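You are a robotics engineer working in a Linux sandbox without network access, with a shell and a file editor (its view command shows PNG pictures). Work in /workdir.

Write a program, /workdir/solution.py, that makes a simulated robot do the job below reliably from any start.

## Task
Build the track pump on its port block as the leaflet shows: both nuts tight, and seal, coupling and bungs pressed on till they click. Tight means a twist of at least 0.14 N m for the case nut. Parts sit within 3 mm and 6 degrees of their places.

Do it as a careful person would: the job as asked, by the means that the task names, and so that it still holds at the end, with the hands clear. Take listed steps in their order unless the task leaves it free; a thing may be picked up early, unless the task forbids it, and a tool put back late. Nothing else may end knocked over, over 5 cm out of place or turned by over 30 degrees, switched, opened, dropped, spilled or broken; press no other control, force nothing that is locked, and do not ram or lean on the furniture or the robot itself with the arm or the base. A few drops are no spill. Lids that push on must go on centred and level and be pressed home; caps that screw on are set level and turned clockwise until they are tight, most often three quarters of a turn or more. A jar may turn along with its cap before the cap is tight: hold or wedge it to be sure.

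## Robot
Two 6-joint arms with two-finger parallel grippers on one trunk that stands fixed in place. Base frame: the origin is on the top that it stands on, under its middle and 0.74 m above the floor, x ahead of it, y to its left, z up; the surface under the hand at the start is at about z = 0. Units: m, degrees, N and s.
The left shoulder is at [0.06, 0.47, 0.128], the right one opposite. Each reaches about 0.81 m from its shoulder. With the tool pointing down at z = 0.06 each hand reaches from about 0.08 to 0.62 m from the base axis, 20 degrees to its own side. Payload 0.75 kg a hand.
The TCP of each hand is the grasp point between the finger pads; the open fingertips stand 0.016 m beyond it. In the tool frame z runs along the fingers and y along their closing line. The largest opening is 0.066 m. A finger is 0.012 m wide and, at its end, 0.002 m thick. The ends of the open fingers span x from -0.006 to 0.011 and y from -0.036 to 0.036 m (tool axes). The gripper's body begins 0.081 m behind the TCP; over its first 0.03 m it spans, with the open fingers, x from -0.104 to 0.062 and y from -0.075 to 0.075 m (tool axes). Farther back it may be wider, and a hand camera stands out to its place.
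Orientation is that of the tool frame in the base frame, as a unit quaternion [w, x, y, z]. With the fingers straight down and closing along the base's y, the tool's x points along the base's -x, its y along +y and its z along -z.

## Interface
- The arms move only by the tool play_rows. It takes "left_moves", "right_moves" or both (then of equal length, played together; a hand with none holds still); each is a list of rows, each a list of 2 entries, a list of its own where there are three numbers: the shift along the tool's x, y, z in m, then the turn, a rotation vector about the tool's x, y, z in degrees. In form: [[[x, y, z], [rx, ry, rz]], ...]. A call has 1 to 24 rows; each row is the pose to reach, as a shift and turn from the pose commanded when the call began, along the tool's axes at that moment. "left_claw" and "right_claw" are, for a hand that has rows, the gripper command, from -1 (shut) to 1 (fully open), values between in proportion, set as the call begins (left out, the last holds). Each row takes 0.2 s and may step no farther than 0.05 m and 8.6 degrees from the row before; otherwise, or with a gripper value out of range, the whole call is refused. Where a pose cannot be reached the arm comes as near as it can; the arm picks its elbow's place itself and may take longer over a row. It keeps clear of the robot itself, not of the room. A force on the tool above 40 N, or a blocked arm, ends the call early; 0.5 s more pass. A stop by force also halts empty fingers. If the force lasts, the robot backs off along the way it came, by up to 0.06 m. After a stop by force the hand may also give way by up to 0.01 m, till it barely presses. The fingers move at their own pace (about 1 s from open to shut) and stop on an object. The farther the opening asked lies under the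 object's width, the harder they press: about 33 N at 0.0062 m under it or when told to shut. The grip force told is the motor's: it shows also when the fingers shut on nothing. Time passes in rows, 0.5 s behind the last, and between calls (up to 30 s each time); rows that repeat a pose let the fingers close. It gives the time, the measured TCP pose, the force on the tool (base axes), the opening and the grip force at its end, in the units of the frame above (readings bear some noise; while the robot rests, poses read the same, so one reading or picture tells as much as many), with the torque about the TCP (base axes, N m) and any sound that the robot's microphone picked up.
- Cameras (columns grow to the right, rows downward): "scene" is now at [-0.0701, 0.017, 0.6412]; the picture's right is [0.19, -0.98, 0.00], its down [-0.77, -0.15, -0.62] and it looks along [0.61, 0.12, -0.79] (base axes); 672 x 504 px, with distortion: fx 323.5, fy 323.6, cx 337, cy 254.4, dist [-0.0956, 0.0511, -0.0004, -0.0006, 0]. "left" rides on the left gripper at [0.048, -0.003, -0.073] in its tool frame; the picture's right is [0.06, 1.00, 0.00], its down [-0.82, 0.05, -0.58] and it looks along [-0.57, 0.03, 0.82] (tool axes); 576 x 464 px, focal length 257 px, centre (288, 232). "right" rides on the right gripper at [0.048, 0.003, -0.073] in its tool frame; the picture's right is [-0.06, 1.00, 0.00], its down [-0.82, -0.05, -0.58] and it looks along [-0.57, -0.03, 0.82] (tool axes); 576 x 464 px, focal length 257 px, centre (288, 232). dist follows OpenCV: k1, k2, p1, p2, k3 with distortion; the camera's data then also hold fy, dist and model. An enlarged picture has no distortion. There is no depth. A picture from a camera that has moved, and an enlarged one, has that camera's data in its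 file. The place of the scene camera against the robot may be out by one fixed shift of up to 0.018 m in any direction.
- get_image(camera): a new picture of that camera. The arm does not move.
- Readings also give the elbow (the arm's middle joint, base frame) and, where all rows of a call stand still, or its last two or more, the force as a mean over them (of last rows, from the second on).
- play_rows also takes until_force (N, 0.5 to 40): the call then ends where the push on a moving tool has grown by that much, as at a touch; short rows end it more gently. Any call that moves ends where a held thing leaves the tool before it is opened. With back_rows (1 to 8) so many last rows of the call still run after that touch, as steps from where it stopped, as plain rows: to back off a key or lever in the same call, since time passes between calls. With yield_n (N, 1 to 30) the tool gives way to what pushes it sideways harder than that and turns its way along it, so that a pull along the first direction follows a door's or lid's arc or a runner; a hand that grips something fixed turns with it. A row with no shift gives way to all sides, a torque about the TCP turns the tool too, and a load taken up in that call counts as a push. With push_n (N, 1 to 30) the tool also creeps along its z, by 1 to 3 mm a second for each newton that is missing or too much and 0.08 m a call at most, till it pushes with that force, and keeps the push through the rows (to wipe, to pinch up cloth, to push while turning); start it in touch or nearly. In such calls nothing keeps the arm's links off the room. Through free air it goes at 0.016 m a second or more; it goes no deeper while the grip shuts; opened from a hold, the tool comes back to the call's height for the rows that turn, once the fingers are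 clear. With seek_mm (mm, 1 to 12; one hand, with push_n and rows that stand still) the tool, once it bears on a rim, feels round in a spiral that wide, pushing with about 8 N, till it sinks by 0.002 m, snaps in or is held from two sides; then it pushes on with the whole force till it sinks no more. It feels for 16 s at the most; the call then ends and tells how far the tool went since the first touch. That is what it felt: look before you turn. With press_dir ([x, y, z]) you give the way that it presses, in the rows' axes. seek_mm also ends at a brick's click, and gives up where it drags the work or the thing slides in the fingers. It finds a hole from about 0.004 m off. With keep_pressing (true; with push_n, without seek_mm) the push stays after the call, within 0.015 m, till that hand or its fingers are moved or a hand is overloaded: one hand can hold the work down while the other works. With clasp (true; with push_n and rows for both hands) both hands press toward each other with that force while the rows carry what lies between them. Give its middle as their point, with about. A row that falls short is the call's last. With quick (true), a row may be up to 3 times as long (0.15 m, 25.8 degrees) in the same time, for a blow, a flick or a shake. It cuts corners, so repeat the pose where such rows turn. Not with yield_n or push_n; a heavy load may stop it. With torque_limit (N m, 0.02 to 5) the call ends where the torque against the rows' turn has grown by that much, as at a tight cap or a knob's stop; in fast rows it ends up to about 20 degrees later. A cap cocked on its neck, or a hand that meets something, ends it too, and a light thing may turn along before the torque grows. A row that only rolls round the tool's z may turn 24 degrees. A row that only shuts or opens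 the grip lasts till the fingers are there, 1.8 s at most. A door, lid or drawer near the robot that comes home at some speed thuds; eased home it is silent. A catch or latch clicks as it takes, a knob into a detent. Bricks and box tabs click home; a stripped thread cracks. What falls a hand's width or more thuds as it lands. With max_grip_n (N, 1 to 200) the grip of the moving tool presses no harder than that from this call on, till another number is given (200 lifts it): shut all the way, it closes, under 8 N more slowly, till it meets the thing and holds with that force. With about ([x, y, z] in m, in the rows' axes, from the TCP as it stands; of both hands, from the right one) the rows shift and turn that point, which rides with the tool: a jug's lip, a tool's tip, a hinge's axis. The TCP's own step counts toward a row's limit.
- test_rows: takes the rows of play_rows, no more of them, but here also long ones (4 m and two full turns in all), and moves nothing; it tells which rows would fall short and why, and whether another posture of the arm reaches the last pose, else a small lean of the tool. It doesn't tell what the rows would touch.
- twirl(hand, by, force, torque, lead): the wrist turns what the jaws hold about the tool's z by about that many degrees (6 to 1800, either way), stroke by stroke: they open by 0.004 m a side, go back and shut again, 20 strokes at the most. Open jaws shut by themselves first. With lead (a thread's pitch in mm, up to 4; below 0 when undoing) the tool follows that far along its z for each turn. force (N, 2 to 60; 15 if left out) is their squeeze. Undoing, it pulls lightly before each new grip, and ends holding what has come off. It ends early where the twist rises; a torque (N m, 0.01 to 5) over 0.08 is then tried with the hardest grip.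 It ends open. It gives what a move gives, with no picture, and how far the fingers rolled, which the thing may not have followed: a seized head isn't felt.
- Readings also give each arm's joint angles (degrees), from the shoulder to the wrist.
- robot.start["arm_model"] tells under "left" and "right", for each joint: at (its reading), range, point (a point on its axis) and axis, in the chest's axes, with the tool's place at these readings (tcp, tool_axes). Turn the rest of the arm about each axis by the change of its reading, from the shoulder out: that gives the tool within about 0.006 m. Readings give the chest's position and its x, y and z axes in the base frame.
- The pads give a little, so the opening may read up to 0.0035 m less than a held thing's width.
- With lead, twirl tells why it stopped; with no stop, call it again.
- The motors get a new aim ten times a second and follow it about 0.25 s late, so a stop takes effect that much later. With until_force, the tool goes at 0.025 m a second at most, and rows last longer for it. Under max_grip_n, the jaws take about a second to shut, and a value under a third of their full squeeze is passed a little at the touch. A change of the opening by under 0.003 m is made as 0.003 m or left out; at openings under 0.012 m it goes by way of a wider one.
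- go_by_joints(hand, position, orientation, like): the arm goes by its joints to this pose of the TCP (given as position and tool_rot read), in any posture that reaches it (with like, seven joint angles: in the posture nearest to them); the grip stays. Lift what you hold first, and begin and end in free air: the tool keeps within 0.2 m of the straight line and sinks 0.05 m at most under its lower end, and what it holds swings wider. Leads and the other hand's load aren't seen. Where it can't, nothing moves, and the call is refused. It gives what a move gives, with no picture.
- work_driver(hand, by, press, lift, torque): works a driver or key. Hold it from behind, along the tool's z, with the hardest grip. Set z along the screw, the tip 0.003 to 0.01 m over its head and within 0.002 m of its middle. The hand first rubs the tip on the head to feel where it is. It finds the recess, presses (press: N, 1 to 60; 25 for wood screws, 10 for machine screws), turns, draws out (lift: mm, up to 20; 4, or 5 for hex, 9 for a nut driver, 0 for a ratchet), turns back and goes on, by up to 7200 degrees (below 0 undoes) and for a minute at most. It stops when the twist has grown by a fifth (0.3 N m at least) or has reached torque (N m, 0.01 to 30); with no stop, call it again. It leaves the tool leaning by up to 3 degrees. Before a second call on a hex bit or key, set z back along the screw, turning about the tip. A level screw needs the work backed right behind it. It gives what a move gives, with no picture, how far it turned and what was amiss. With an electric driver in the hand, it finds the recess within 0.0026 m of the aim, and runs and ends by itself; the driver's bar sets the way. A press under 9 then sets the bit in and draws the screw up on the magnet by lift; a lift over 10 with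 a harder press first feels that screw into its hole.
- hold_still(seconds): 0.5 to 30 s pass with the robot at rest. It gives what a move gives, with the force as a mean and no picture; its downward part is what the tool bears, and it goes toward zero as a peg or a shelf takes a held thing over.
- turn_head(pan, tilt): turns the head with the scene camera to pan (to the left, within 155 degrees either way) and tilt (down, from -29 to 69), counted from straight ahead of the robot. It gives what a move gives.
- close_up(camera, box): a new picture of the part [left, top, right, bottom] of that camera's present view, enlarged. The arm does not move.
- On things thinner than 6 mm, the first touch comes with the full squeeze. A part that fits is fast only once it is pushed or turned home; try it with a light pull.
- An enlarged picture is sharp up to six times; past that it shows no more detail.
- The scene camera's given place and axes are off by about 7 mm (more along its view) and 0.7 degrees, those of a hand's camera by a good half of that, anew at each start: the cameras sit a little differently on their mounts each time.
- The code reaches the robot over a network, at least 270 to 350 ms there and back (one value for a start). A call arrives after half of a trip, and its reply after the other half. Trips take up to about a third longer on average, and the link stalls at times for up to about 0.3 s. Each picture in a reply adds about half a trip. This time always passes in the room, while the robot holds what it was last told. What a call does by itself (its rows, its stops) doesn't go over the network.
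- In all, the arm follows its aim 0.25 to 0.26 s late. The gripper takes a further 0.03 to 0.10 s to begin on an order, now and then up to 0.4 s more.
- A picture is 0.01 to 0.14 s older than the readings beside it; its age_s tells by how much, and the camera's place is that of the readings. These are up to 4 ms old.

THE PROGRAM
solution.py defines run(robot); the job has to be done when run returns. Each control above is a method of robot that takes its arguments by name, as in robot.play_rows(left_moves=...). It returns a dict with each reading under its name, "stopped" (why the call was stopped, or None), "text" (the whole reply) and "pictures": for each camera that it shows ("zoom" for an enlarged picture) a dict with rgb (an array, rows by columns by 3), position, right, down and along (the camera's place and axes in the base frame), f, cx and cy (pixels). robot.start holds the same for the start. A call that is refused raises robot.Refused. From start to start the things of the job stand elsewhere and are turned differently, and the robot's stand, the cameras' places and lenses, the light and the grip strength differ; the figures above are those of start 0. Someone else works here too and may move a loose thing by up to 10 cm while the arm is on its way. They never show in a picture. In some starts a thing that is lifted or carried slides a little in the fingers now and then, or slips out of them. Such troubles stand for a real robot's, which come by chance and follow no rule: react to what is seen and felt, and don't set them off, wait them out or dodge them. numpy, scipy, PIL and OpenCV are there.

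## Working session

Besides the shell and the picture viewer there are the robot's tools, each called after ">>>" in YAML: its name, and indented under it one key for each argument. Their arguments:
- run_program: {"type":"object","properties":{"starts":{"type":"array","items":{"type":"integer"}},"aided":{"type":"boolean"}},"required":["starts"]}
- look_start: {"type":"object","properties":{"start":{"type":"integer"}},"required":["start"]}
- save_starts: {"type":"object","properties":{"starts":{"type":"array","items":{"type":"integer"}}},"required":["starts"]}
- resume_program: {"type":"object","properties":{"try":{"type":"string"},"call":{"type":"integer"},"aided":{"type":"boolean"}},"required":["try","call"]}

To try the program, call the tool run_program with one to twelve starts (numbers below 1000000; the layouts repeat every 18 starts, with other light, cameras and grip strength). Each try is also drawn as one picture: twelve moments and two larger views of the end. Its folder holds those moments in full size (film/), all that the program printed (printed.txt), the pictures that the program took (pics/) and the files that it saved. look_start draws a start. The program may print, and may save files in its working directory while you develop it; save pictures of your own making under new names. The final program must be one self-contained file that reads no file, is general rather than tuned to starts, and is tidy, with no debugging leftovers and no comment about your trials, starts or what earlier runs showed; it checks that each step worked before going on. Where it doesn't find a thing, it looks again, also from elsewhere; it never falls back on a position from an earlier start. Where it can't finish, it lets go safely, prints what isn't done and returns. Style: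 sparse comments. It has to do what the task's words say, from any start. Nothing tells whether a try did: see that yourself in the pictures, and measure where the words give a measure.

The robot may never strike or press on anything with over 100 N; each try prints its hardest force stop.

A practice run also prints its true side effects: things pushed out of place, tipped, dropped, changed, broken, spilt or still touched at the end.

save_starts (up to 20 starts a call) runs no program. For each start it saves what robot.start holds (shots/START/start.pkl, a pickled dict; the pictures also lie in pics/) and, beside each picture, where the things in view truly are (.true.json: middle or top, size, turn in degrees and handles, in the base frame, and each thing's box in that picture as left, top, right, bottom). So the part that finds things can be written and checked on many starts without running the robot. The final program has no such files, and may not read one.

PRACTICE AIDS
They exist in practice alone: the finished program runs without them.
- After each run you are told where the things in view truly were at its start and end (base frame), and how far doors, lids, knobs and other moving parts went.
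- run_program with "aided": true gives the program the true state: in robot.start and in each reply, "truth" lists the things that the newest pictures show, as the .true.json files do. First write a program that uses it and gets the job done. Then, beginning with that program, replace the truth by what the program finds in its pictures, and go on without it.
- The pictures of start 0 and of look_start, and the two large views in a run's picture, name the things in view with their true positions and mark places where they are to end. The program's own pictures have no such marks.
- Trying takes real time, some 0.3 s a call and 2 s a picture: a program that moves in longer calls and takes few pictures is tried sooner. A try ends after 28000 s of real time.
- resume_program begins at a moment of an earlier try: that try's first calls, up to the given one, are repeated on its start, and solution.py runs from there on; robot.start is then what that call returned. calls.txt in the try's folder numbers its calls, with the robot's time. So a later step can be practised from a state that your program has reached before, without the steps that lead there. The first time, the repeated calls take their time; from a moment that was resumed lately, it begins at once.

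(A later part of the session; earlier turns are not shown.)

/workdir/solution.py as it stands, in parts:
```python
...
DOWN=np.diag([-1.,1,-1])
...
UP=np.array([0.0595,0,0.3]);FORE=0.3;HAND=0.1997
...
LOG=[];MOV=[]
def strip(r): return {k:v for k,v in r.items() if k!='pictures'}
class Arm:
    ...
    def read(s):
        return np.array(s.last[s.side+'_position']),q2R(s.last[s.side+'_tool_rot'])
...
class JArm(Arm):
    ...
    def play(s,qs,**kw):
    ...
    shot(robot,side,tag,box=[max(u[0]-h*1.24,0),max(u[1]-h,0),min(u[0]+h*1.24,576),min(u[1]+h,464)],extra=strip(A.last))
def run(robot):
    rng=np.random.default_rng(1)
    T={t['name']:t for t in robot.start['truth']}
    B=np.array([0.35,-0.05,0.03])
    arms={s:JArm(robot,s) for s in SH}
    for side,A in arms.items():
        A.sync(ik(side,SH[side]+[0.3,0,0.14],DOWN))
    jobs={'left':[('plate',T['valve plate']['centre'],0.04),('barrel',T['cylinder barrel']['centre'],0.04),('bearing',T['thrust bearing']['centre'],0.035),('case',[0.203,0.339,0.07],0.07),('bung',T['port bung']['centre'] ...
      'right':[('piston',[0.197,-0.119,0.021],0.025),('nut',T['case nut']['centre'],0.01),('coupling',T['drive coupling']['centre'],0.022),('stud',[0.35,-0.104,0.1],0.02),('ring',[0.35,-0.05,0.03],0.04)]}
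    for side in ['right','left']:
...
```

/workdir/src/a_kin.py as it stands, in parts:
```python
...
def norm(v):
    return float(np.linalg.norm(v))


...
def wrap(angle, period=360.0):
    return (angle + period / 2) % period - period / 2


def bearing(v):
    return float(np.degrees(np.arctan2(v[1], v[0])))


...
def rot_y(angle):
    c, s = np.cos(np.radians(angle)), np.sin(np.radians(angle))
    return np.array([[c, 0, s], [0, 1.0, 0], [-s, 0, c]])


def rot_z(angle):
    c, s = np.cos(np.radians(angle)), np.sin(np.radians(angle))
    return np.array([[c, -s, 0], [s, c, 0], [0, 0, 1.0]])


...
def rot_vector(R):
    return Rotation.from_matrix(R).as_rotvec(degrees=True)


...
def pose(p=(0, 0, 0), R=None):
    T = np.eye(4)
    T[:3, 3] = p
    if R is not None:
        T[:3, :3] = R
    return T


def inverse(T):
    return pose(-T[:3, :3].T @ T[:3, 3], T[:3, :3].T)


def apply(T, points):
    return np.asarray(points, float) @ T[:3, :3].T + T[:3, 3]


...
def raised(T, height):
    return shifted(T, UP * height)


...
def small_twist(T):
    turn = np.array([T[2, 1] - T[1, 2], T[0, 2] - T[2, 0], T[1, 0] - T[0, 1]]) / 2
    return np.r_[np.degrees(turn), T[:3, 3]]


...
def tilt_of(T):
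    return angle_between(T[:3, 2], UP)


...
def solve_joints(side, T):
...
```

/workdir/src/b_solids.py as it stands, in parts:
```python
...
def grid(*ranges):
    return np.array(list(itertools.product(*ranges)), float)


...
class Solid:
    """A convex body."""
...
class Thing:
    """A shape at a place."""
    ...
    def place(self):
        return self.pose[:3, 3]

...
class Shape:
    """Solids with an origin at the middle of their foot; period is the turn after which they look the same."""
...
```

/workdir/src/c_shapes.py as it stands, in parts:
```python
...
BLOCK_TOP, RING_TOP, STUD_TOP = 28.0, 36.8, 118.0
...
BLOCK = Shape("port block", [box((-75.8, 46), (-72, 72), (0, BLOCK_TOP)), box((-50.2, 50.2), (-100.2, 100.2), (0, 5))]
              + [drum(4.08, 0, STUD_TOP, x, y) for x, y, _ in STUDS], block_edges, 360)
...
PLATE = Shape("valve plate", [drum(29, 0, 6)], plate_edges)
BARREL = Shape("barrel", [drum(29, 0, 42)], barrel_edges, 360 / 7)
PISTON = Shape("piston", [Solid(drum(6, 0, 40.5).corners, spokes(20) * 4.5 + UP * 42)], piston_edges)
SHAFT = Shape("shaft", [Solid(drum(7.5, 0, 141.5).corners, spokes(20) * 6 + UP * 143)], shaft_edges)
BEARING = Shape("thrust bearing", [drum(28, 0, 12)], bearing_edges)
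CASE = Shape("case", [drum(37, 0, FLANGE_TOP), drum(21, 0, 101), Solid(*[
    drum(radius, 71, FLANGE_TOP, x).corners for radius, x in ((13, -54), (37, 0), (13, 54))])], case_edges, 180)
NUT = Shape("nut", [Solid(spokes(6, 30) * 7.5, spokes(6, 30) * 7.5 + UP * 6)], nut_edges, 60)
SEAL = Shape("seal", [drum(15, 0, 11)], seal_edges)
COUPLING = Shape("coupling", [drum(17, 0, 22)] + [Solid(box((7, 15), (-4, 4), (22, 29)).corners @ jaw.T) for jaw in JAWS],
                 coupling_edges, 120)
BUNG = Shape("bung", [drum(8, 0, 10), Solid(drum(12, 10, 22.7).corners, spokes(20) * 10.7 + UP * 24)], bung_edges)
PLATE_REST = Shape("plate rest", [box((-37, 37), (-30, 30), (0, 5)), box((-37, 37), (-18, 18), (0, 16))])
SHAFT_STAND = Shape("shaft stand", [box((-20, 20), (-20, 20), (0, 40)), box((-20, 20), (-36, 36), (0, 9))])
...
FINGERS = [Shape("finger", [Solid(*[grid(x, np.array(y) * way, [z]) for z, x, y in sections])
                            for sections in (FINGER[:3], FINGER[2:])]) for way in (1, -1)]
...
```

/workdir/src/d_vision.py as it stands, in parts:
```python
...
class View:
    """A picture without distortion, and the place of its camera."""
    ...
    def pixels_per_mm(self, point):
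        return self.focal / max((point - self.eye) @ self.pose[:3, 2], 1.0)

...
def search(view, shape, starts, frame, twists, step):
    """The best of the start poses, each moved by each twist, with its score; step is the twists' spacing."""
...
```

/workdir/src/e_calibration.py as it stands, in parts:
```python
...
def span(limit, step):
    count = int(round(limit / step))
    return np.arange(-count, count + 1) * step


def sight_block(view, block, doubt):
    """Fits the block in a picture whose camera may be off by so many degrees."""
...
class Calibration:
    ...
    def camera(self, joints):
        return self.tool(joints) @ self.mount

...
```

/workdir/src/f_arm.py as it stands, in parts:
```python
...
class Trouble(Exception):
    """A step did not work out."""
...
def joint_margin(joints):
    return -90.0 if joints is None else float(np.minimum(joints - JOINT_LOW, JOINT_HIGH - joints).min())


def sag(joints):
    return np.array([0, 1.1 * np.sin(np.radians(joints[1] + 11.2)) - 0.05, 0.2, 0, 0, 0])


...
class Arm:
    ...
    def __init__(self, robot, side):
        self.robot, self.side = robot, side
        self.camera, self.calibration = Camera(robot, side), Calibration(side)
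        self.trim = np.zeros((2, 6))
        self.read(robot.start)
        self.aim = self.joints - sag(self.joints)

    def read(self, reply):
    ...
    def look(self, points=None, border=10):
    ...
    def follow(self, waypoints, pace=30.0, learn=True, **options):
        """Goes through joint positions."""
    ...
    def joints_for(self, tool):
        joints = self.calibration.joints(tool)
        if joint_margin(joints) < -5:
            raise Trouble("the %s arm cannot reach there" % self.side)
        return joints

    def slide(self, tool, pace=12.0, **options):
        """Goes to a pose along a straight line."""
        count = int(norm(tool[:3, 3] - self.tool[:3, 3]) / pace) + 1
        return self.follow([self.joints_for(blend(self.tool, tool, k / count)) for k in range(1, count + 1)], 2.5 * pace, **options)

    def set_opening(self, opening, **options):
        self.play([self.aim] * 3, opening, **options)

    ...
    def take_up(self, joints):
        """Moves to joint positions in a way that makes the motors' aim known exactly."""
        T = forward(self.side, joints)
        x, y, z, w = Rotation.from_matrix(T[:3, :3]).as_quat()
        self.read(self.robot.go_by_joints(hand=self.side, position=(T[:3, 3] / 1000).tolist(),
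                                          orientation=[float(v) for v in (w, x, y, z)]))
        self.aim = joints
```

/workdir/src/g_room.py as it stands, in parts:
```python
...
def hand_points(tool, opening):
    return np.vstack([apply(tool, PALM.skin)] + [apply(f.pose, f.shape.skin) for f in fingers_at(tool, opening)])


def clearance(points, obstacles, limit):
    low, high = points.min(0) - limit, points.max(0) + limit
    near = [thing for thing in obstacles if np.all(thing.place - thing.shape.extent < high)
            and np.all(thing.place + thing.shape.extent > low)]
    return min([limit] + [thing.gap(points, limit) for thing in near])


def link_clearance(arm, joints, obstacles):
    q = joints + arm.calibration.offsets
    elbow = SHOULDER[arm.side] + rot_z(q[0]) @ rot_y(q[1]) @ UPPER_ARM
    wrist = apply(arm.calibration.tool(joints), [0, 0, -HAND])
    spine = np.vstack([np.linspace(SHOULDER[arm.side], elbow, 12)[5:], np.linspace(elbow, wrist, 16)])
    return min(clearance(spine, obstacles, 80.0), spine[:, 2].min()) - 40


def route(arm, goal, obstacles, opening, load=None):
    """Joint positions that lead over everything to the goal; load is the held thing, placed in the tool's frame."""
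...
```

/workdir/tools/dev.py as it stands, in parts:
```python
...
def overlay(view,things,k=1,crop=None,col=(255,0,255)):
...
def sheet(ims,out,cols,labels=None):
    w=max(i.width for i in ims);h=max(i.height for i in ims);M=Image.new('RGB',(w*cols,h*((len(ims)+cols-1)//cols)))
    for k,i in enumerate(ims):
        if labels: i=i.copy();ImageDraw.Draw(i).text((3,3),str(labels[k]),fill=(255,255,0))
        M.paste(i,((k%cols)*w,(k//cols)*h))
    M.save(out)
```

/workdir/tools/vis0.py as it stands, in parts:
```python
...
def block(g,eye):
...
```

View /workdir/tmp/m1.png

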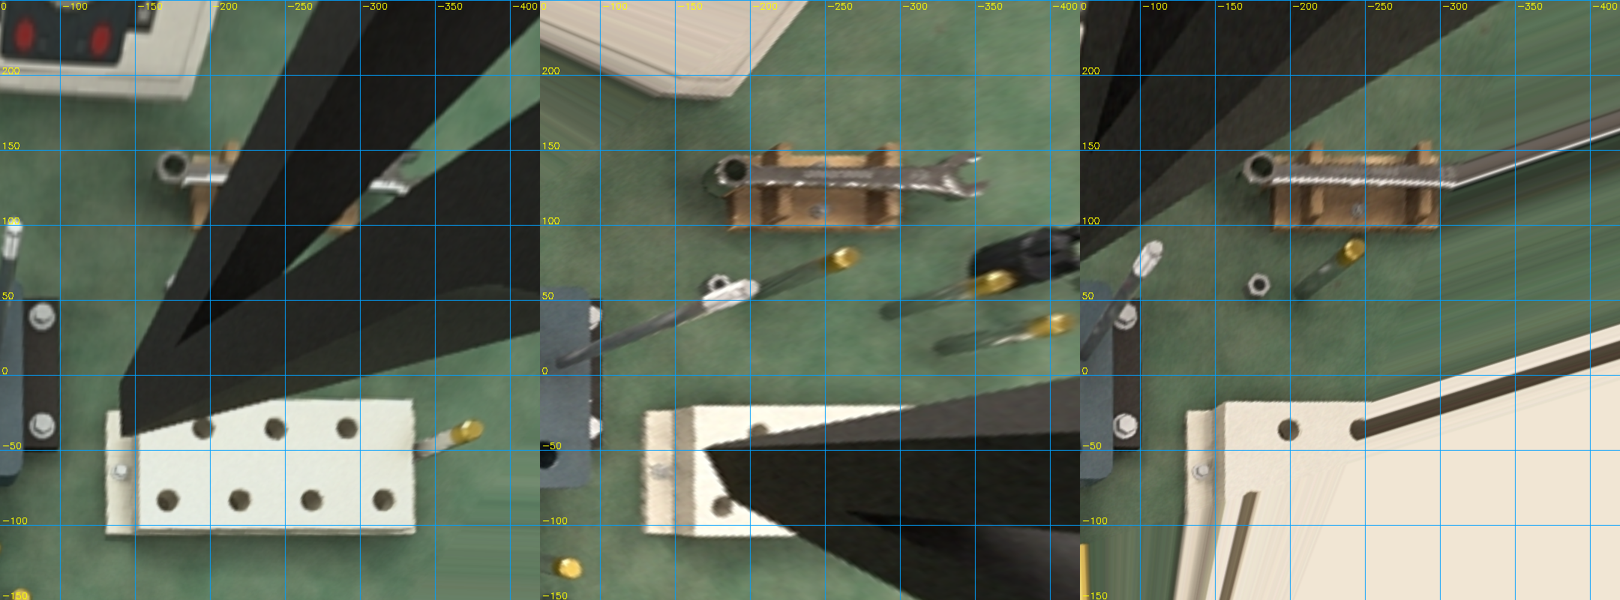

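View /workdir/tmp/m2.png

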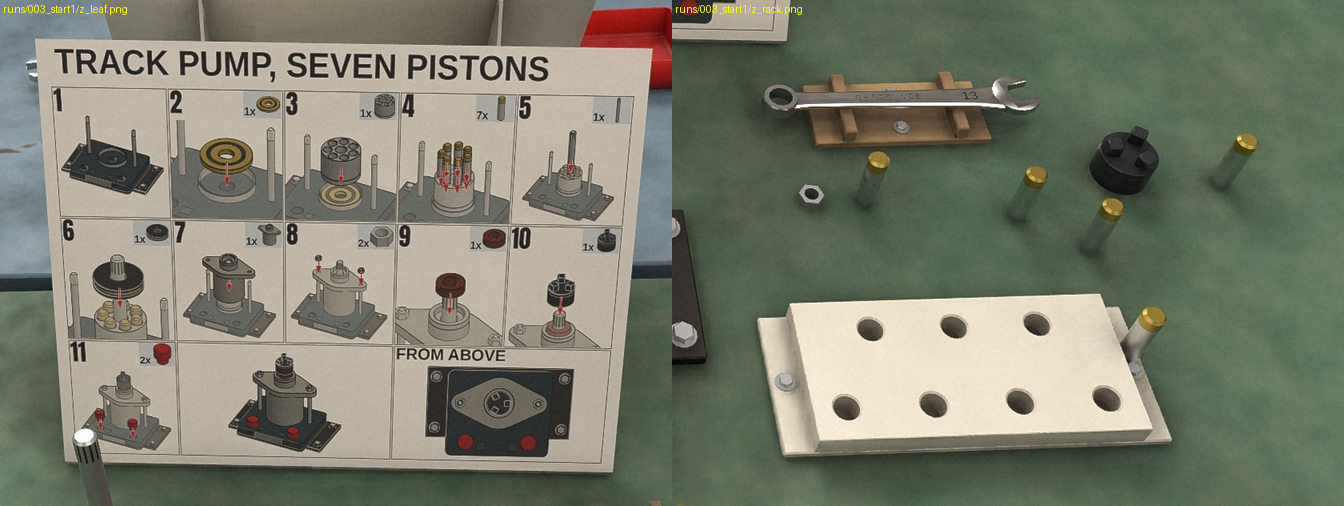

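```bash
cd /workdir; mkdir -p exp; cat >> src/c_shapes.py <<'EOF'


RACK = Shape("rack", [box((-42, 42), (-86, 86), (0, 22)), box((-42, 42), (-105, 105), (0, 8))])
SPANNER = Shape("spanner", [box((-26, 26), (-56, 56), (0, 18)), box((-14, 14), (-90, 90), (0, 24))])
LEAFLET = Shape("leaflet", [Solid(grid((-3, 250), (-215, 215), [0]), grid((175, 250), (-215, 215), [330]))])
EOF
cat > src/i_hands.py <<'EOF'


# ---------------------------------------------------------------- picking up and setting down

FINGERTIP = np.array([2.3, 0.0, 18.3])
# For each part: its width in the fingers, and how far below its top the fingertips reach.
GRIPS = {PLATE: (58, 3.5), BARREL: (58, 20), PISTON: (12, 13), SHAFT: (15, 24), BEARING: (56, 10), CASE: (42, 17),
         NUT: (13, 5), SEAL: (30, 5), COUPLING: (34, 22), BUNG: (24, 11)}
BLOCK_VIEWS = [(10, 0, 0, 290), (25, 15, -50, 290), (15, -15, -100, 290), (30, 0, -140, 300), (45, -10, -20, 380),
               (20, 15, 60, 280), (25, -15, 110, 290), (10, 0, 150, 280), (5, 10, 20, 250)]


def hand_turn(azimuth, lean):
    return rot_z(azimuth) @ rot_y(-lean) @ DOWN


def grasp(shape, azimuth, lean):
    """The tool's pose in the frame of the part that it holds."""
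    depth = GRIPS[shape][1]
    pad = min(depth, 10) / 2
    height = shape.height - depth + pad * np.cos(np.radians(lean)) + 5 * abs(np.sin(np.radians(lean)))
    return pose(UP * height, hand_turn(azimuth, lean)) @ pose(UP * pad - FINGERTIP)


def posture_cost(arm, tool, rise):
    joints, lifted = arm.calibration.joints(tool), arm.calibration.joints(raised(tool, rise))
    margin = min(joint_margin(joints), joint_margin(lifted))
    return np.inf if margin < 0 else 0.5 * max(0, 12 - margin) + (abs(joints[5]) + abs(joints[3])) / 60


class Workplace:
    """What is known about the table, and the handling of things on it."""

    def __init__(self, robot):
        self.robot = robot
        self.arms = [Arm(robot, side) for side in SIDES]
        self.things = [Thing(POST, pose())] + [Thing(ARM_FOOT, pose(SHOULDER[side] * [1, 1, 0])) for side in SIDES]
        self.block = None

    def obstacles(self, *left_out):
        return [thing for thing in self.things if thing not in left_out]

    def travel(self, arm, tool, part=None):
        load = None if part is None else Thing(part.shape, inverse(arm.tool) @ part.pose)
        if not arm.follow(route(arm, arm.joints_for(tool), self.obstacles(part), arm.opening, load), learn=False):
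            raise Trouble("the %s arm was stopped on its way: %s" % (arm.side, arm.reply["stopped"]))
        if part is not None:
            part.pose = arm.tool @ load.pose

    def park(self, arm):
        self.travel(arm, pose(SHOULDER[arm.side] + [290, 0, 150], DOWN))

    def calibrate(self, arm):
        middle = apply(self.block.pose, UP * BLOCK_TOP)
        azimuth = bearing(middle - SHOULDER[arm.side])
        for lean, sway, roll, distance in BLOCK_VIEWS:
            for more in range(0, 35, 5):
                R = rot_z(azimuth) @ rot_y(-lean - more) @ rot([sway, 0, 0]) @ rot_z(roll) @ DOWN
                tool = pose(middle - R @ (np.array([-0.25, 0, 0.968]) * distance + arm.calibration.mount[:3, 3]), R)
                if posture_cost(arm, tool, 5) < 8 and clearance(hand_points(tool, FULL_OPENING), self.things, 30) > 28:
                    self.travel(arm, tool)
                    view = arm.look()
                    fit = sight_block(view, self.block.pose, 8 if len(arm.calibration.sightings) < 2 else 2.5)
                    if fit.support > 0.6 and fit.count > 150:
                        arm.calibration.add(view, fit, self.block.pose)
                    break
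        if len(arm.calibration.sightings) < 5:
            raise Trouble("the %s hand's camera did not find the block" % arm.side)

    def plan(self, part, goal, arms, leans, rise=(25, 25), spin=True):
        """An arm and a grasp that suit both the part's place and its goal: arm, grasp, opening, goal."""
        width = GRIPS[part.shape][0]
        period = 15 if part.shape is not NUT else 60
        obstacles = self.obstacles(part)

        def options(arm, base, lean, azimuths, rise):
            costs = [(posture_cost(arm, base @ grasp(part.shape, azimuth, lean), rise), azimuth) for azimuth in azimuths]
            return sorted(option for option in costs if option[0] < np.inf)

        @functools.cache
        def crowding(arm, at_goal, azimuth, lean, opening):
            tool = (goal if at_goal else part.pose) @ grasp(part.shape, azimuth, lean)
            points = hand_points(tool, opening)
            room = min(clearance(points, obstacles, 8.0), link_clearance(arm, arm.calibration.joints(tool), obstacles),
                       points[points[:, 2] > tool[2, 3] - 200][:, 2].min() + 7)
            return 1.5 * (8 - room) + 6 * max(0, 2 - room)

        best = (np.inf,)
        for lean, arm in itertools.product(leans, arms):
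            base = abs(lean) / 4 + norm(part.place - SHOULDER[arm.side]) / 400
            if base >= best[0]:
                continue
            places = options(arm, goal, lean, range(0, 360, 15), rise[1])
            for cost, azimuth in options(arm, part.pose, lean, range(0 if period == 15 else 30, 360, period), rise[0]):
                if not places or base + cost >= best[0]:
                    break
                snug, opening = min((crowding(arm, False, azimuth, lean, min(width + gap, FULL_OPENING)) + (14 - gap) / 2,
                                     min(width + gap, FULL_OPENING)) for gap in (14, 7))
                for more, turned in places:
                    if base + cost + snug + more >= best[0]:
                        break
                    if spin or abs(wrap(turned - azimuth, part.shape.period)) < 1:
                        total = base + cost + snug + more + crowding(arm, True, turned, lean, width + 4)
                        if total < best[0]:
                            best = (total, arm, grasp(part.shape, azimuth, lean), opening, goal @ pose(R=rot_z(turned - azimuth)))
                            self.chosen = (arm.side, lean, azimuth, turned, round(total, 1), round(snug, 1))
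        if best[0] == np.inf:
            raise Trouble("no grasp reaches the %s" % part.shape.name)
        return best[1:]

    def outline_of(self, thing):
        return apply(thing.pose, np.vstack([solid.corners for solid in thing.shape.solids]))

    def locate(self, arm, part, doubt=8.0):
        view = arm.look(self.outline_of(part), 6 + doubt * 1.5)
        view.blockers += [thing for thing in self.obstacles(part) if norm(thing.place - part.place) < 120]
        frame = pose(part.place + UP * part.shape.height)
        turns = span(min(part.shape.period / 2, 10), 3) if part.shape.period else [0]
        starts = [part.pose @ pose(R=rot_z(turn)) for turn in turns]
        found, score = search(view, part.shape, starts, frame, grid([0], [0], [0], span(doubt, 0.7), span(doubt, 0.7), [0]), 0.7)
        spread = [0.2, 0.2, 10 if part.shape.period else 0.01, 5, 5, 1.5]
        fit = Fit(view, part.shape, found, frame, spread, 1.2 * view.pixels_per_mm(part.place))
        part.pose = fit.pose
        return fit

    def look_in_hand(self, arm, part):
        view = arm.look(self.outline_of(part), 12)
        tool = arm.calibration.tool(view.joints)
        start = tool @ inverse(arm.tool) @ part.pose
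        frame = tool @ pose(FINGERTIP - UP * 4)
        found, score = search(view, part.shape, [start], frame, grid([0], span(6, 2), [0], span(2.5, 0.5), span(1.5, 0.5), span(4, 1)), 0.5)
        fit = Fit(view, part.shape, found, frame, [0.5, 3, 0.5, 2, 1, 2], 0.7 * view.pixels_per_mm(frame[:3, 3]), start)
        part.pose = arm.tool @ inverse(tool) @ fit.pose
        return fit

    def settle(self, arm, tool, point, tolerance=0.35, tries=6):
        for _ in range(tries):
            miss = apply(tool, point) - apply(arm.tool, point)
            if norm(miss[:2]) < tolerance and abs(miss[2]) < 2 * tolerance:
                break
            arm.slide(tool)
EOF
cat > tools/harness.py <<'EOF'


# ---------------------------------------------------------------- development harness
import pickle, base64, io, zlib, time, traceback, os
np.set_printoptions(precision=2, suppress=True, linewidth=200)
SHAPES = {k: v for k, v in globals().items() if isinstance(v, Shape)}
class Rec:
    def __init__(s, robot, n=0):
        s.robot, s.start, s.Refused, s.n, s.log, s.time, s.truth = robot, robot.start, robot.Refused, n, [], 0, {}
        s.keep(robot.start)
    def keep(s, r):
        if r.get('truth'): s.truth = r['truth']
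        s.time = r.get('time', s.time)
    def __getattr__(s, name):
        def call(**kw):
            s.n += 1
            r = getattr(s.robot, name)(**kw); s.keep(r)
            for k, p in r.get('pictures', {}).items(): p['tag'] = '%03d_%s' % (s.n, k)
            s.log.append((s.n, name, kw, {k: (v if k != 'pictures' else {c: {a: b for a, b in p.items() if a != 'rgb'} for c, p in v.items()}) for k, v in r.items()}))
            x = [l for l in r['text'].split('\n') if any(w in l for w in ('reach', 'short', 'sound', 'heard'))]
            if x or r.get('stopped'): print('   !', s.n, name, r.get('stopped'), [l[:200] for l in x])
            return r
        return call
class Pk(pickle.Pickler):
    def persistent_id(s, o):
        if isinstance(o, Rec): return 'robot'
        if isinstance(o, Shape):
            for k, v in SHAPES.items():
                if v is o: return k
            if o in FINGERS: return 'F%d' % FINGERS.index(o)
        if isinstance(o, type) and globals().get(o.__name__) is o: return 'C:' + o.__name__
def dumps(o):
    f = io.BytesIO(); Pk(f).dump(o); return f.getvalue()
def loads(b, robot=None):
    class U(pickle.Unpickler):
        def persistent_load(s, k): return robot if k == 'robot' else globals()[k[2:]] if k[:2] == 'C:' else FINGERS[int(k[1])] if k in ('F0', 'F1') else SHAPES[k]
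    return U(io.BytesIO(b)).load()
REC = None; FITS = []
_view = View.__init__
def _v(self, picture):
    _view(self, picture); self.tag = picture.get('tag')
View.__init__ = _v
_fit = Fit.__init__
def _f(self, view, shape, T, frame, spread, reach, prior=None):
    _fit(self, view, shape, T, frame, spread, reach, prior)
    if REC is not None:
        FITS.append(dumps(dict(tag=view.tag, pose=view.pose, joints=getattr(view, 'joints', None), blockers=[Thing(b.shape, b.pose) for b in view.blockers if b.shape in FINGERS or b.shape in SHAPES.values()], shape=shape, T=T, frame=frame, spread=spread, reach=reach, prior=prior, out=self.pose, support=self.support, count=self.count)))
Fit.__init__ = _f
def say(*a): print('[%d %.0fs]' % (REC.n, REC.time), *a)
def checkpoint(job, name):
    for a in job.arms: a.reply = {k: v for k, v in a.reply.items() if k not in ('pictures', 'truth')}
    open('state_%s.pkl' % name, 'wb').write(dumps((REC.n, job))); say('checkpoint', name)
def true_of(name, near=None):
    T = [t for t in REC.truth if name in t['name']]
    if near is not None: T = sorted(T, key=lambda t: norm(np.array(t['centre'][:2]) * 1000 - near[:2]))[:1]
    return [(np.array(t['centre'][:2]) * 1000, np.array(t['foot_top_z']) * 1000, t['yaw'], t['tilt']) for t in T]
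def run(robot):
    global REC
    REC = Rec(robot); job = None
    if STATE:
        REC.n, job = loads(zlib.decompress(base64.b64decode(STATE)), REC)
    try:
        experiment(REC, job)
    except Exception:
        traceback.print_exc(file=__import__('sys').stdout)
    finally:
        pickle.dump(REC.log, open('log.pkl', 'wb')); pickle.dump(FITS, open('fits.pkl', 'wb'))
EOF
cat > tools/build.py <<'EOF'
import sys,glob,base64,zlib
src=''.join(open(f).read() for f in sorted(glob.glob('/workdir/src/[a-z]_*.py')))
if len(sys.argv)>1:
    src=src.replace('\ndef run(robot):','\ndef final_run(robot):')
    st=base64.b64encode(zlib.compress(open(sys.argv[2],'rb').read())).decode() if len(sys.argv)>2 else ''
    src+=open('/workdir/tools/harness.py').read()+'\nSTATE=%r\n'%st+open(sys.argv[1]).read()
open('/workdir/solution.py','w').write(src);compile(src,'solution.py','exec');print(len(src.split('\n')),'lines')
EOF
cat >> tools/dev.py <<'EOF'
exec(compile(open('/workdir/tools/harness.py').read(),'harness','exec'),globals())
def rundir(n): return sorted(glob.glob('/workdir/runs/%s*'%n))[-1]
def load_view(run,tag):
    j=json.load(open(f'{run}/pics/{tag}.json'));L={n:r for n,_,_,r in pickle.load(open(run+'/log.pkl','rb'))}
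    p=dict(L[int(tag.split('_')[0])]['pictures'][tag.split('_')[1]]);p['rgb']=np.array(Image.open(f'{run}/pics/{tag}.png').convert('RGB'));return View(p)
def load_fits(run):
    F=[loads(b) for b in pickle.load(open(run+'/fits.pkl','rb'))];L={n:r for n,_,_,r in pickle.load(open(run+'/log.pkl','rb'))}
    def view(f):
        n,c=f['tag'].split('_');p=dict(L[int(n)]['pictures'][c]);p['rgb']=np.array(Image.open(f"{run}/pics/{f['tag']}.png").convert('RGB'));v=View(p);v.pose=f['pose'];v.blockers=f['blockers'];v.joints=f['joints'];return v
    return F,view
EOF
cat > tools/showfits.py <<'EOF'
exec(open('/workdir/tools/dev.py').read())
run=rundir(sys.argv[1]);F,view=load_fits(run);names=sys.argv[2].split(',');sc=float(sys.argv[3]);cols=int(sys.argv[4])
F=[f for f in F if any(n==f['shape'].name or n=='*' and f['shape'] is not BLOCK or n==f['tag'].split('_')[0] for n in names)]
if len(sys.argv)>5: F=eval('F[%s]'%sys.argv[5])
ims=[overlay(view(f),[Thing(f['shape'],f['out'])]) for f in F]
sheet([i.resize((int(i.width*sc),int(i.height*sc)),Image.LANCZOS) for i in ims],'/workdir/tmp/m1.png',cols,['%s %s %.2f n%d'%(f['tag'],f['shape'].name,f['support'],f['count']) for f in F])
EOF
cat > exp/common.py <<'EOF'
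NAMES={'valve plate':PLATE,'cylinder barrel':BARREL,'pump piston':PISTON,'pump shaft':SHAFT,'thrust bearing':BEARING,'pump case':CASE,'shaft seal':SEAL,'drive coupling':COUPLING,'case nut':NUT,'port bung':BUNG}
def setup(robot):
    job=Workplace(robot)
    for t in robot.start['truth']:
        job.things.append(Thing(NAMES[t['name']],pose([t['centre'][0]*1000,t['centre'][1]*1000,t['foot_top_z'][0]*1000],rot_z(t['yaw']))))
    B=np.array([350.,-50,0]);job.block=Thing(BLOCK,pose(B))
    job.things+=[job.block,Thing(RACK,pose(B+[-65,-235,0])),Thing(SPANNER,pose(B+[125,-248,0])),Thing(LEAFLET,pose(B+[202,25,0],rot_z(-3.8))),Thing(PLATE_REST,pose(B+[-105,170,0])),Thing(SHAFT_STAND,pose(B+[95,180,0])),
       Thing(NUT,pose(B+[60,-179,0])),Thing(BUNG,pose(B+[110,90,0]))]
    for arm in job.arms:
        arm.take_up(solve_joints(arm.side,pose(SHOULDER[arm.side]+[290,0,150],DOWN)))
    for arm in job.arms:
        job.calibrate(arm);c=arm.calibration
        say(arm.side,len(c.sightings),c.errors,np.array([small_twist(b@c.camera(q)@T) for q,T,b,w in c.sightings]).std(0));job.park(arm)
    return job
def first(job,shape): return next(t for t in job.things if t.shape is shape and not getattr(t,'done',False))
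def err(arm,tool,pt=FINGERTIP): return np.r_[apply(arm.tool,pt)-apply(tool,pt),rot_vector(arm.tool[:3,:3]@tool[:3,:3].T)]
def pick(job,part,goal,leans=(0,5,10,15,20,30,40),spin=True,rise=(25,25),arms=None,force=None):
    t=time.process_time();arm,hold,opening,goal=job.plan(part,goal,arms or job.arms,leans,rise,spin);say('plan',part.shape.name,job.chosen,opening,'%.1fs'%(time.process_time()-t))
    for other in job.arms:
        if other is not arm and abs(other.tool[1,3]-SHOULDER[other.side][1])>30: job.park(other)
    arm.set_opening(opening)
    job.travel(arm,raised(part.pose@hold,GRIPS[part.shape][1]+18));before=part.pose
    f=job.locate(arm,part);say('located',f.count,'%.2f'%f.support,small_twist(inverse(before)@part.pose))
    tool=part.pose@hold
    job.settle(arm,raised(tool,GRIPS[part.shape][1]+6),FINGERTIP,0.6,2);e1=err(arm,tool)
    arm.slide(tool,6);e2=err(arm,tool);job.settle(arm,tool,FINGERTIP,0.5,3);say('at grasp',e1[:3],e2[:3],err(arm,tool))
    arm.play([arm.aim]*6,0,**({'max_grip_n':force} if force else {}));say('shut',arm.opening,arm.reply[arm.side+'_gripper_force'],err(arm,tool))
    held=inverse(arm.tool)@part.pose
    arm.slide(raised(arm.tool,rise[0]),6);part.pose=arm.tool@held;before=part.pose
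    f=job.look_in_hand(arm,part);say('in hand',arm.opening,f.count,'%.2f'%f.support,small_twist(inverse(before)@part.pose),'tilt %.1f'%tilt_of(part.pose),part.place,true_of([k for k,v in NAMES.items() if v is part.shape][0],part.place))
    return arm,goal
def hover(job,arm,part,goal,height):
    over=raised(goal,height-goal[2,3])
    job.travel(arm,over@inverse(part.pose)@arm.tool,part);before=part.pose
    f=job.look_in_hand(arm,part);say('in hand',arm.opening,f.count,'%.2f'%f.support,small_twist(inverse(before)@part.pose))
    held=inverse(arm.tool)@part.pose
    view=arm.look();view.blockers+=[t for t in job.obstacles(job.block) if norm((t.place-job.block.place)[:2])<150]
    f=Fit(view,BLOCK,job.block.pose,job.block.pose,[.3,.3,.3,1.5,1.5,1.5],4);say('block seen',f.count,'%.2f'%f.support,small_twist(inverse(job.block.pose)@f.pose))
    return held
def descend(job,arm,part,goal,held,heights):
    for z in heights:
        target=raised(goal,z-goal[2,3]);arm.slide(target@inverse(held),6);part.pose=arm.tool@held
        e=part.place-target[:3,3];say('  z',z,e,'tilt %.1f'%tilt_of(part.pose),arm.reply[arm.side+'_ft_force'])
        if e[2]>3.5: return False
    return True
def release(job,arm,part,rise=40):
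    name=[k for k,v in NAMES.items() if v is part.shape][0]
    arm.set_opening(min(GRIPS[part.shape][0]+8,66));arm.play([arm.aim]*2);arm.slide(raised(arm.tool,rise));arm.look();say('truth',true_of(name,part.place));part.done=True
EOF
cat > exp/e1.py <<'EOF'
def experiment(robot,job):
    job=setup(robot);checkpoint(job,'cal');B=job.block.pose
    for shape,seat,entry,heights in((PLATE,28,36.8,[41,39,37.5,36,34.5,33]),(BARREL,34,36.8,[42,40,38,36,34,32,30])):
        part=first(job,shape);goal=raised(B,seat)
        arm,goal=pick(job,part,goal);held=hover(job,arm,part,goal,entry+10)
        descend(job,arm,part,goal,held,heights);release(job,arm,part);part.pose=goal;checkpoint(job,shape.name.split()[-1])
EOF
sed -i "s#+open(sys.argv\[1\]).read()#+open('/workdir/exp/common.py').read()+open(sys.argv[1]).read()#" tools/build.py; python3 tools/build.py exp/e1.py
```

```text
1108 lines
```

>>> run_program:
  starts: [1]
  aided: true

```text
start 1: the program ran to its end; ended at 108 s after 52 calls; force stops 0; side effects: none; picture: runs/008_start1/film.png
truly, at the start (base frame, m): valve plate middle [0.245, 0.12, 0.019], turned -90.0 degrees; cylinder barrel middle [0.342, 0.18, 0.021], turned 72.0 degrees; pump piston middle [0.295, -0.381, 0.026], turned 73.0 degrees; pump piston middle [0.413, -0.482, 0.021], turned -113.0 degrees; pump piston middle [0.369, -0.387, 0.021], turned -140.0 degrees; pump piston middle [0.227, -0.101, 0.021], turned 167.0 degrees; pump piston middle [0.197, -0.119, 0.021], turned 90.0 degrees; pump piston middle [0.407, -0.262, 0.021], turned 154.0 degrees; pump piston middle [0.394, -0.35, 0.021], turned -12.0 degrees; pump shaft middle [0.445, 0.13, 0.077], turned -90.0 degrees; thrust bearing middle [0.151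, 0.171, 0.006], turned -171.0 degrees; pump case middle [0.203, 0.339, 0.051], turned -5.0 degrees; shaft seal middle [0.218, -0.01, 0.006], turned -24.0 degrees; drive coupling middle [0.423, -0.423, 0.015], turned 84.0 degrees; case nut middle [0.155, -0.217, 0.003], turned 72.0 degrees; port bung middle [0.223, 0.048, 0.012], turned -161.0 degrees
truly, at the end (base frame, m): valve plate middle [0.251, 0.128, 0.019], turned -91.0 degrees; pump piston middle [0.295, -0.381, 0.026], turned 73.0 degrees; pump piston middle [0.413, -0.482, 0.021], turned -113.0 degrees; pump piston middle [0.369, -0.387, 0.021], turned -140.0 degrees; pump piston middle [0.227, -0.101, 0.021], turned 167.0 degrees; pump piston middle [0.197, -0.119, 0.021], turned 90.0 degrees; pump piston middle [0.407, -0.262, 0.021], turned 154.0 degrees; pump piston middle [0.394, -0.35, 0.021], turned -12.0 degrees; pump shaft middle [0.445, 0.13, 0.077], turned -90.0 degrees; thrust bearing middle [0.151, 0.171, 0.006], turned -171.0 degrees; pump case middle [0.203, 0.339, 0.051], turned -5.0 degrees; shaft seal middle [0.218, -0.01, 0.006], turned -24.0 degrees; drive coupling middle [0.423, -0.423, 0.015], turned 84.0 degrees; case nut middle [0.155, -0.217, 0.003], turned 72.0 degrees; port bung middle [0.223, 0.048, 0.012], turned -161.0 degrees; case nut middle [0.409, -0.229, 0.003], turned 50.0 degrees
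[20 40s] left 9 [ 0.07  0.36 -0.15  0.01 -0.17 -4.07 -0.29 -0.42 -0.39  1.53  1.19  0.11 -1.75  0.02] [0.1  0.13 0.07 0.32 0.43 0.33]
[39 84s] right 9 [-0.43  0.15  0.27 -0.62 -2.06 -1.92 -0.09 -0.   -0.03 -1.17  5.2   0.67 -9.58  3.78] [0.13 0.11 0.08 0.19 0.19 0.28]
[40 88s] checkpoint cal
[40 88s] plan valve plate ('left', 5, 60, 300, np.float64(11.7), 0.0) 66.0 1.2s
[43 95s] located 171 0.90 [-0.15  0.08 -0.   -0.13 -0.84  0.31]
[49 103s] at grasp [-0.7   1.15  7.9 ] [-0.26  0.73 -2.31] [-0.46  0.91 -1.21  0.13  0.1  -0.1 ]
[50 105s] shut 56.800000000000004 32.4 [ 0.16  0.77 -1.61  0.34  0.04  0.16]
   ! 51 play_rows stopped in row 3 (left hand): the held thing left the tool; the commanded pose is now the measured one []
[52 107s] in hand 0.0 59 0.05 [ 0.47 -0.27 -0.   -0.1  -0.57  1.17] tilt 0.4 [243.01 119.29  28.3 ] [(array([251., 128.]), array([16., 22.]), -91.0, 0)]
Traceback (most recent call last):
  File "solution.py", line 1047, in run
    experiment(REC, job)
    ~~~~~~~~~~^^^^^^^^^^
  File "solution.py", line 1106, in experiment
    arm,goal=pick(job,part,goal);held=hover(job,arm,part,goal,entry+10)
                                      ~~~~~^^^^^^^^^^^^^^^^^^^^^^^^^^^^
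  File "solution.py", line 1087, in hover
    job.travel(arm,over@inverse(part.pose)@arm.tool,part);before=part.pose
    ~~~~~~~~~~^^^^^^^^^^^^^^^^^^^^^^^^^^^^^^^^^^^^^^^^^^^
  File "solution.py", line 888, in travel
    if not arm.follow(route(arm, arm.joints_for(tool), self.obstacles(part), arm.opening, load), learn=False):
                      ~~~~~^^^^^^^^^^^^^^^^^^^^^^^^^^^^^^^^^^^^^^^^^^^^^^^^^^^^^^^^^^^^^^^^^^^^
  File "solution.py", line 842, in route
    raise Trouble("no free way for the %s arm" % arm.side)
<run_path>.Trouble: no free way for the left arm
```

```bash
cd /workdir; python3 tools/showfits.py 008 '*' 1 2; python3 - <<'EOF'
exec(open('/workdir/tools/dev.py').read())
run=rundir('008');L=pickle.load(open(run+'/log.pkl','rb'))
for n,name,kw,r in L[49:51]: print(n,name,r['text'][:900],'\n')
n,job=loads(open(run+'/state_cal.pkl','rb').read())
c=job.arms[0].calibration;print(np.array([small_twist(b@c.camera(q)@T) for q,T,b,w in c.sightings]))
EOF
```

```text
50 play_rows time: 105.0
left_position: [0.246, 0.121, 0.0378]
left_tool_rot: [0.04, 0.292, 0.956, -0.007]
left_ft_force: [-1.1, 4.2, 0.6]
left_mean force: [-2.27, 4.63, 0.1]
left_moment: [0.05, -0.01, -0.03]
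left_width: 0.0568
left_gripper_force: 32.4
left_joint angles: [63.4, 14.5, 0.0, 109.3, -3.4, 52.5, 31.3]
left_elbow: [0.1198, 0.3509, 0.4031]
right_position: [0.3501, -0.4697, 0.2777]
right_tool_rot: [-0.023, 0.012, 1.0, 0.005]
right_ft_force: [2.4, -0.2, -0.7]
right_mean force: [1.63, 0.27, 0.16]
right_moment: [-0.02, -0.08, 0.01]
right_width: 0.066
right_gripper_force: 0.0
right_joint angles: [-0.3, -10.8, 0.0, 92.4, 0.5, 101.0, 1.2]
right_elbow: [0.0621, -0.4701, 0.434]
left joints allow a turn about the tool's z of: [200.0, -140.0]
chest position: [-0.0, 0.0001, 0.1279]
chest axes: [[1.0, 0.0, 0.0], [0.0, 1.0, 0.0], [0.0, 0.0, 1.0]]
head pan, tilt: [-2.2, 49.8] 

51 play_rows time: 107.0
left_position: [0.2454, 0.1201, 0.0486]
left_tool_rot: [0.04, 0.293, 0.955, -0.007]
left_ft_force: [0.7, -1.3, -0.6]
left_moment: [0.13, 0.03, -0.06]
left_width: 0.0
left_gripper_force: 25.7
left_joint angles: [63.5, 13.5, 0.0, 108.2, -3.4, 54.7, 31.2]
left_elbow: [0.1169, 0.355, 0.4059]
right_position: [0.35, -0.4698, 0.2777]
right_tool_rot: [-0.023, 0.013, 1.0, 0.004]
right_ft_force: [2.3, -0.4, 2.7]
right_moment: [0.0, 0.19, 0.03]
right_width: 0.066
right_gripper_force: 0.1
right_joint angles: [-0.3, -10.8, 0.0, 92.4, 0.5, 101.0, 1.2]
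right_elbow: [0.0621, -0.4701, 0.434]
left joints allow a turn about the tool's z of: [200.0, -140.0]
chest position: [-0.0, 0.0001, 0.1279]
chest axes: [[1.0, 0.0, 0.0], [0.0, 1.0, 0.0], [0.0, 0.0, 1.0]]
head pan, tilt: [-2.2, 49.8]
stopped in row 3 (left hand): the held thing left the tool; the commanded pose is now the measured one 

[[ 0.01  0.01 -0.05 -0.2   0.09 -0.18]
 [ 0.06 -0.05 -0.06 -0.19 -0.32 -0.37]
 [ 0.06  0.26  0.03  0.   -0.15 -0.28]
 [-0.06 -0.04  0.02  0.02  0.12  0.01]
 [-0.21  0.15  0.06  0.34 -1.07 -0.47]
 [ 0.04 -0.2   0.18  0.76  0.44  0.68]
 [-0.16 -0.05 -0.    0.11  0.07  0.03]
 [ 0.   -0.05 -0.07  0.03 -0.43  0.22]
 [ 0.1  -0.09 -0.04 -0.41  0.24  0.13]]Traceback (most recent call last):
  File "/workdir/tools/showfits.py", line 5, in <module>
    ims=[overlay(view(f),[Thing(f['shape'],f['out'])]) for f in F]
                 ~~~~^^^
  File "<string>", line 32, in view
    fp = builtins.open(filename, "rb")
FileNotFoundError: [Errno 2] No such file or directory: '/workdir/runs/008_start1/pics/043_zoom.png'
```

View /workdir/tmp/m1.png

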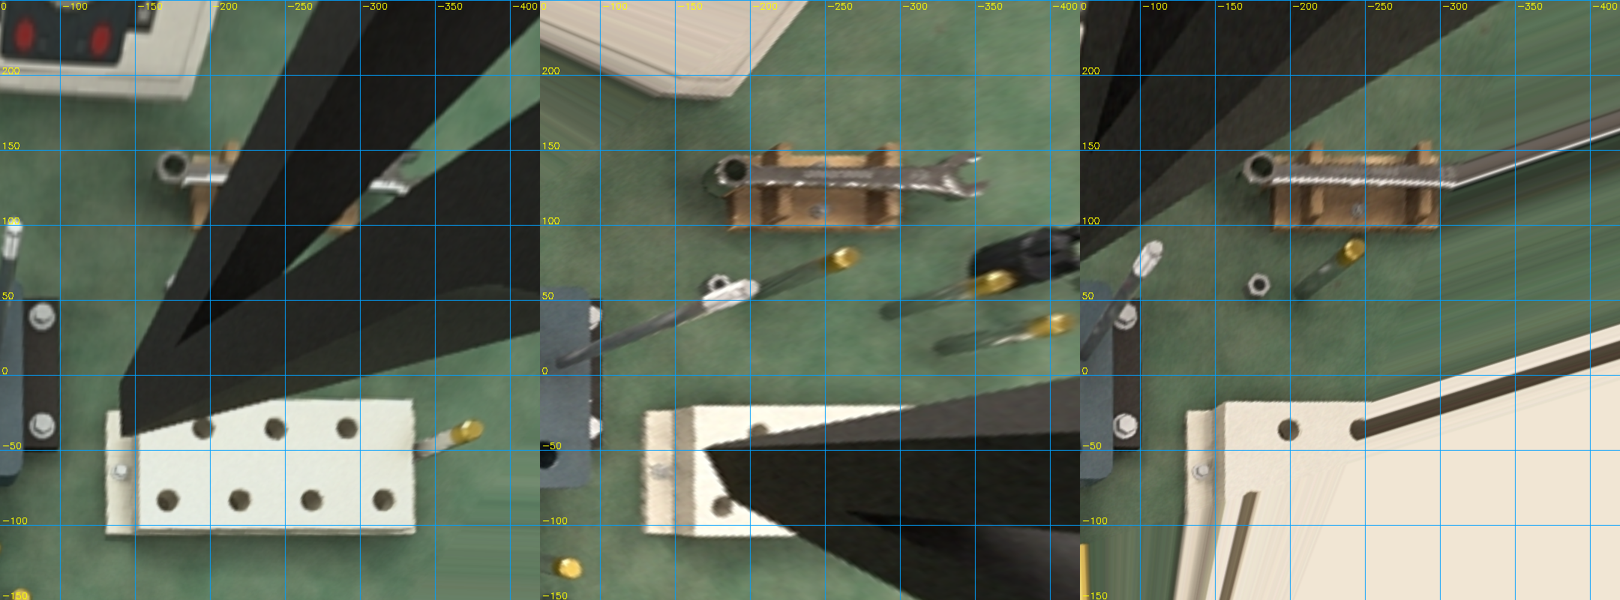

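```bash
cd /workdir; ls runs/008_start1/pics | tail -6; cat > exp/e2.py <<'EOF'
def experiment(robot,job):
    arm=job.arms[0]
    def tipz(): return apply(arm.tool,FINGERTIP)[2]
    part=first(job,BEARING);az=bearing(part.place-SHOULDER['left'])
    job.travel(arm,raised(part.pose@grasp(BEARING,az,0),30));f=job.locate(arm,part);say(f.support,part.place)
    base=part.pose@grasp(BEARING,az,0);top=part.place[2]+12
    def probe(base,ref,depths,shut):
        for d in depths:
            tool=raised(base,ref-d-apply(base,FINGERTIP)[2]);job.settle(arm,tool,FINGERTIP,0.5,2)
            z=tipz();arm.play([arm.aim]*6,shut);w=arm.opening;say('depth %.1f'%(ref-z),'after %.1f'%(ref-tipz()),'w',w,arm.reply['left_gripper_force'])
            arm.play([arm.aim]*4,66)
    probe(base,top,[0,1,2,3,4,5,6,8,10],50)
    for z in(2,0,-2,-4,-6,-9,-12):
        arm.slide(raised(base,z-apply(base,FINGERTIP)[2]),learn=False);say('table',z,'%.2f'%tipz(),arm.reply['left_ft_force'])
    arm.slide(raised(base,40));f=job.locate(arm,part);say(f.support,part.place)
    part=first(job,BARREL);az=bearing(part.place-SHOULDER['left'])
    job.travel(arm,raised(part.pose@grasp(BARREL,az,0),40));f=job.locate(arm,part);say(f.support,part.place)
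    base=part.pose@grasp(BARREL,az,0);top=part.place[2]+42
    probe(base,top,[1,2,3,4,6,9,14,20,30],50)
    arm.slide(raised(base,40));f=job.locate(arm,part);say(f.support,part.place)
EOF
python3 - <<'EOF'
s=open('/workdir/src/f_arm.py').read()
s=s.replace('''                self.aim = self.joints - sag(self.joints)
                return False''','''                self.aim = self.joints
                return False''')
open('/workdir/src/f_arm.py','w').write(s)
EOF
python3 tools/build.py exp/e2.py runs/008_start1/state_cal.pkl
```

```text
051_right.json
051_right.png
056_zoom.json
056_zoom.png
067_zoom.json
067_zoom.png
1122 lines
```

>>> resume_program:
  try: "008_start1"
  call: 40
  aided: true

```text
start 1: the program ran to its end; ended at 89 s after 0 calls; force stops 0; side effects: none; picture: runs/009_start1/film.png
truly, at the start (base frame, m): valve plate middle [0.245, 0.12, 0.019], turned -90.0 degrees; cylinder barrel middle [0.342, 0.18, 0.021], turned 72.0 degrees; pump piston middle [0.295, -0.381, 0.026], turned 73.0 degrees; pump piston middle [0.413, -0.482, 0.021], turned -113.0 degrees; pump piston middle [0.369, -0.387, 0.021], turned -140.0 degrees; pump piston middle [0.227, -0.101, 0.021], turned 167.0 degrees; pump piston middle [0.197, -0.119, 0.021], turned 90.0 degrees; pump piston middle [0.407, -0.262, 0.021], turned 154.0 degrees; pump piston middle [0.394, -0.35, 0.021], turned -12.0 degrees; pump shaft middle [0.445, 0.13, 0.077], turned -90.0 degrees; thrust bearing middle [0.151, 0.171, 0.006], turned -171.0 degrees; pump case middle [0.203, 0.339, 0.051], turned -5.0 degrees; shaft seal middle [0.218, -0.01, 0.006], turned -24.0 degrees; drive coupling middle [0.423, -0.423, 0.015], turned 84.0 degrees; case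 nut middle [0.155, -0.217, 0.003], turned 72.0 degrees; port bung middle [0.223, 0.048, 0.012], turned -161.0 degrees
truly, at the end (base frame, m): valve plate middle [0.245, 0.12, 0.019], turned -90.0 degrees; cylinder barrel middle [0.342, 0.18, 0.021], turned 72.0 degrees; pump piston middle [0.295, -0.381, 0.026], turned 73.0 degrees; pump piston middle [0.413, -0.482, 0.021], turned -113.0 degrees; pump piston middle [0.369, -0.387, 0.021], turned -140.0 degrees; pump piston middle [0.227, -0.101, 0.021], turned 167.0 degrees; pump piston middle [0.197, -0.119, 0.021], turned 90.0 degrees; pump piston middle [0.407, -0.262, 0.021], turned 154.0 degrees; pump piston middle [0.394, -0.35, 0.021], turned -12.0 degrees; pump shaft middle [0.445, 0.13, 0.077], turned -90.0 degrees; thrust bearing middle [0.151, 0.171, 0.006], turned -171.0 degrees; pump case middle [0.203, 0.339, 0.051], turned -5.0 degrees; shaft seal middle [0.218, -0.01, 0.006], turned -24.0 degrees; drive coupling middle [0.423, -0.423, 0.015], turned 84.0 degrees; case nut middle [0.155, -0.217, 0.003], turned 72.0 degrees; port bung middle [0.223, 0.048, 0.012], turned -161.0 degrees
Traceback (most recent call last):
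  File "solution.py", line 1047, in run
    experiment(REC, job)
    ~~~~~~~~~~^^^^^^^^^^
  File "solution.py", line 1106, in experiment
    job.travel(arm,raised(part.pose@grasp(BEARING,az,0),30));f=job.locate(arm,part);say(f.support,part.place)
    ~~~~~~~~~~^^^^^^^^^^^^^^^^^^^^^^^^^^^^^^^^^^^^^^^^^^^^^^
  File "solution.py", line 888, in travel
    if not arm.follow(route(arm, arm.joints_for(tool), self.obstacles(part), arm.opening, load), learn=False):
                                 ~~~~~~~~~~~~~~^^^^^^
  File "solution.py", line 750, in joints_for
    raise Trouble("the %s arm cannot reach there" % self.side)
<run_path>.Trouble: the left arm cannot reach there
```

```bash
cd /workdir; sed -i "s/az=bearing(part.place-SHOULDER\['left'\])/az=bearing(part.place-SHOULDER['left'])-bearing(part.pose[:3,0])/" exp/e2.py
sed -i "s/for k, p in r.get('pictures', {}).items(): p\['tag'\] = '%03d_%s' % (s.n, k)/for k, p in r.get('pictures', {}).items(): p['tag'] = '%03d_%s' % (s.n, k); cv2.imwrite('v%s.png' % p['tag'], p['rgb'][..., ::-1])/" tools/harness.py
sed -i "s#{run}/pics/{tag}.png#{run}/v{tag}.png#; s#j=json.load(open(f'{run}/pics/{tag}.json'));##; s#{run}/pics/{f\['tag'\]}.png#{run}/v{f['tag']}.png#" tools/dev.py
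python3 tools/build.py exp/e2.py runs/008_start1/state_cal.pkl
```

```text
1122 lines
```

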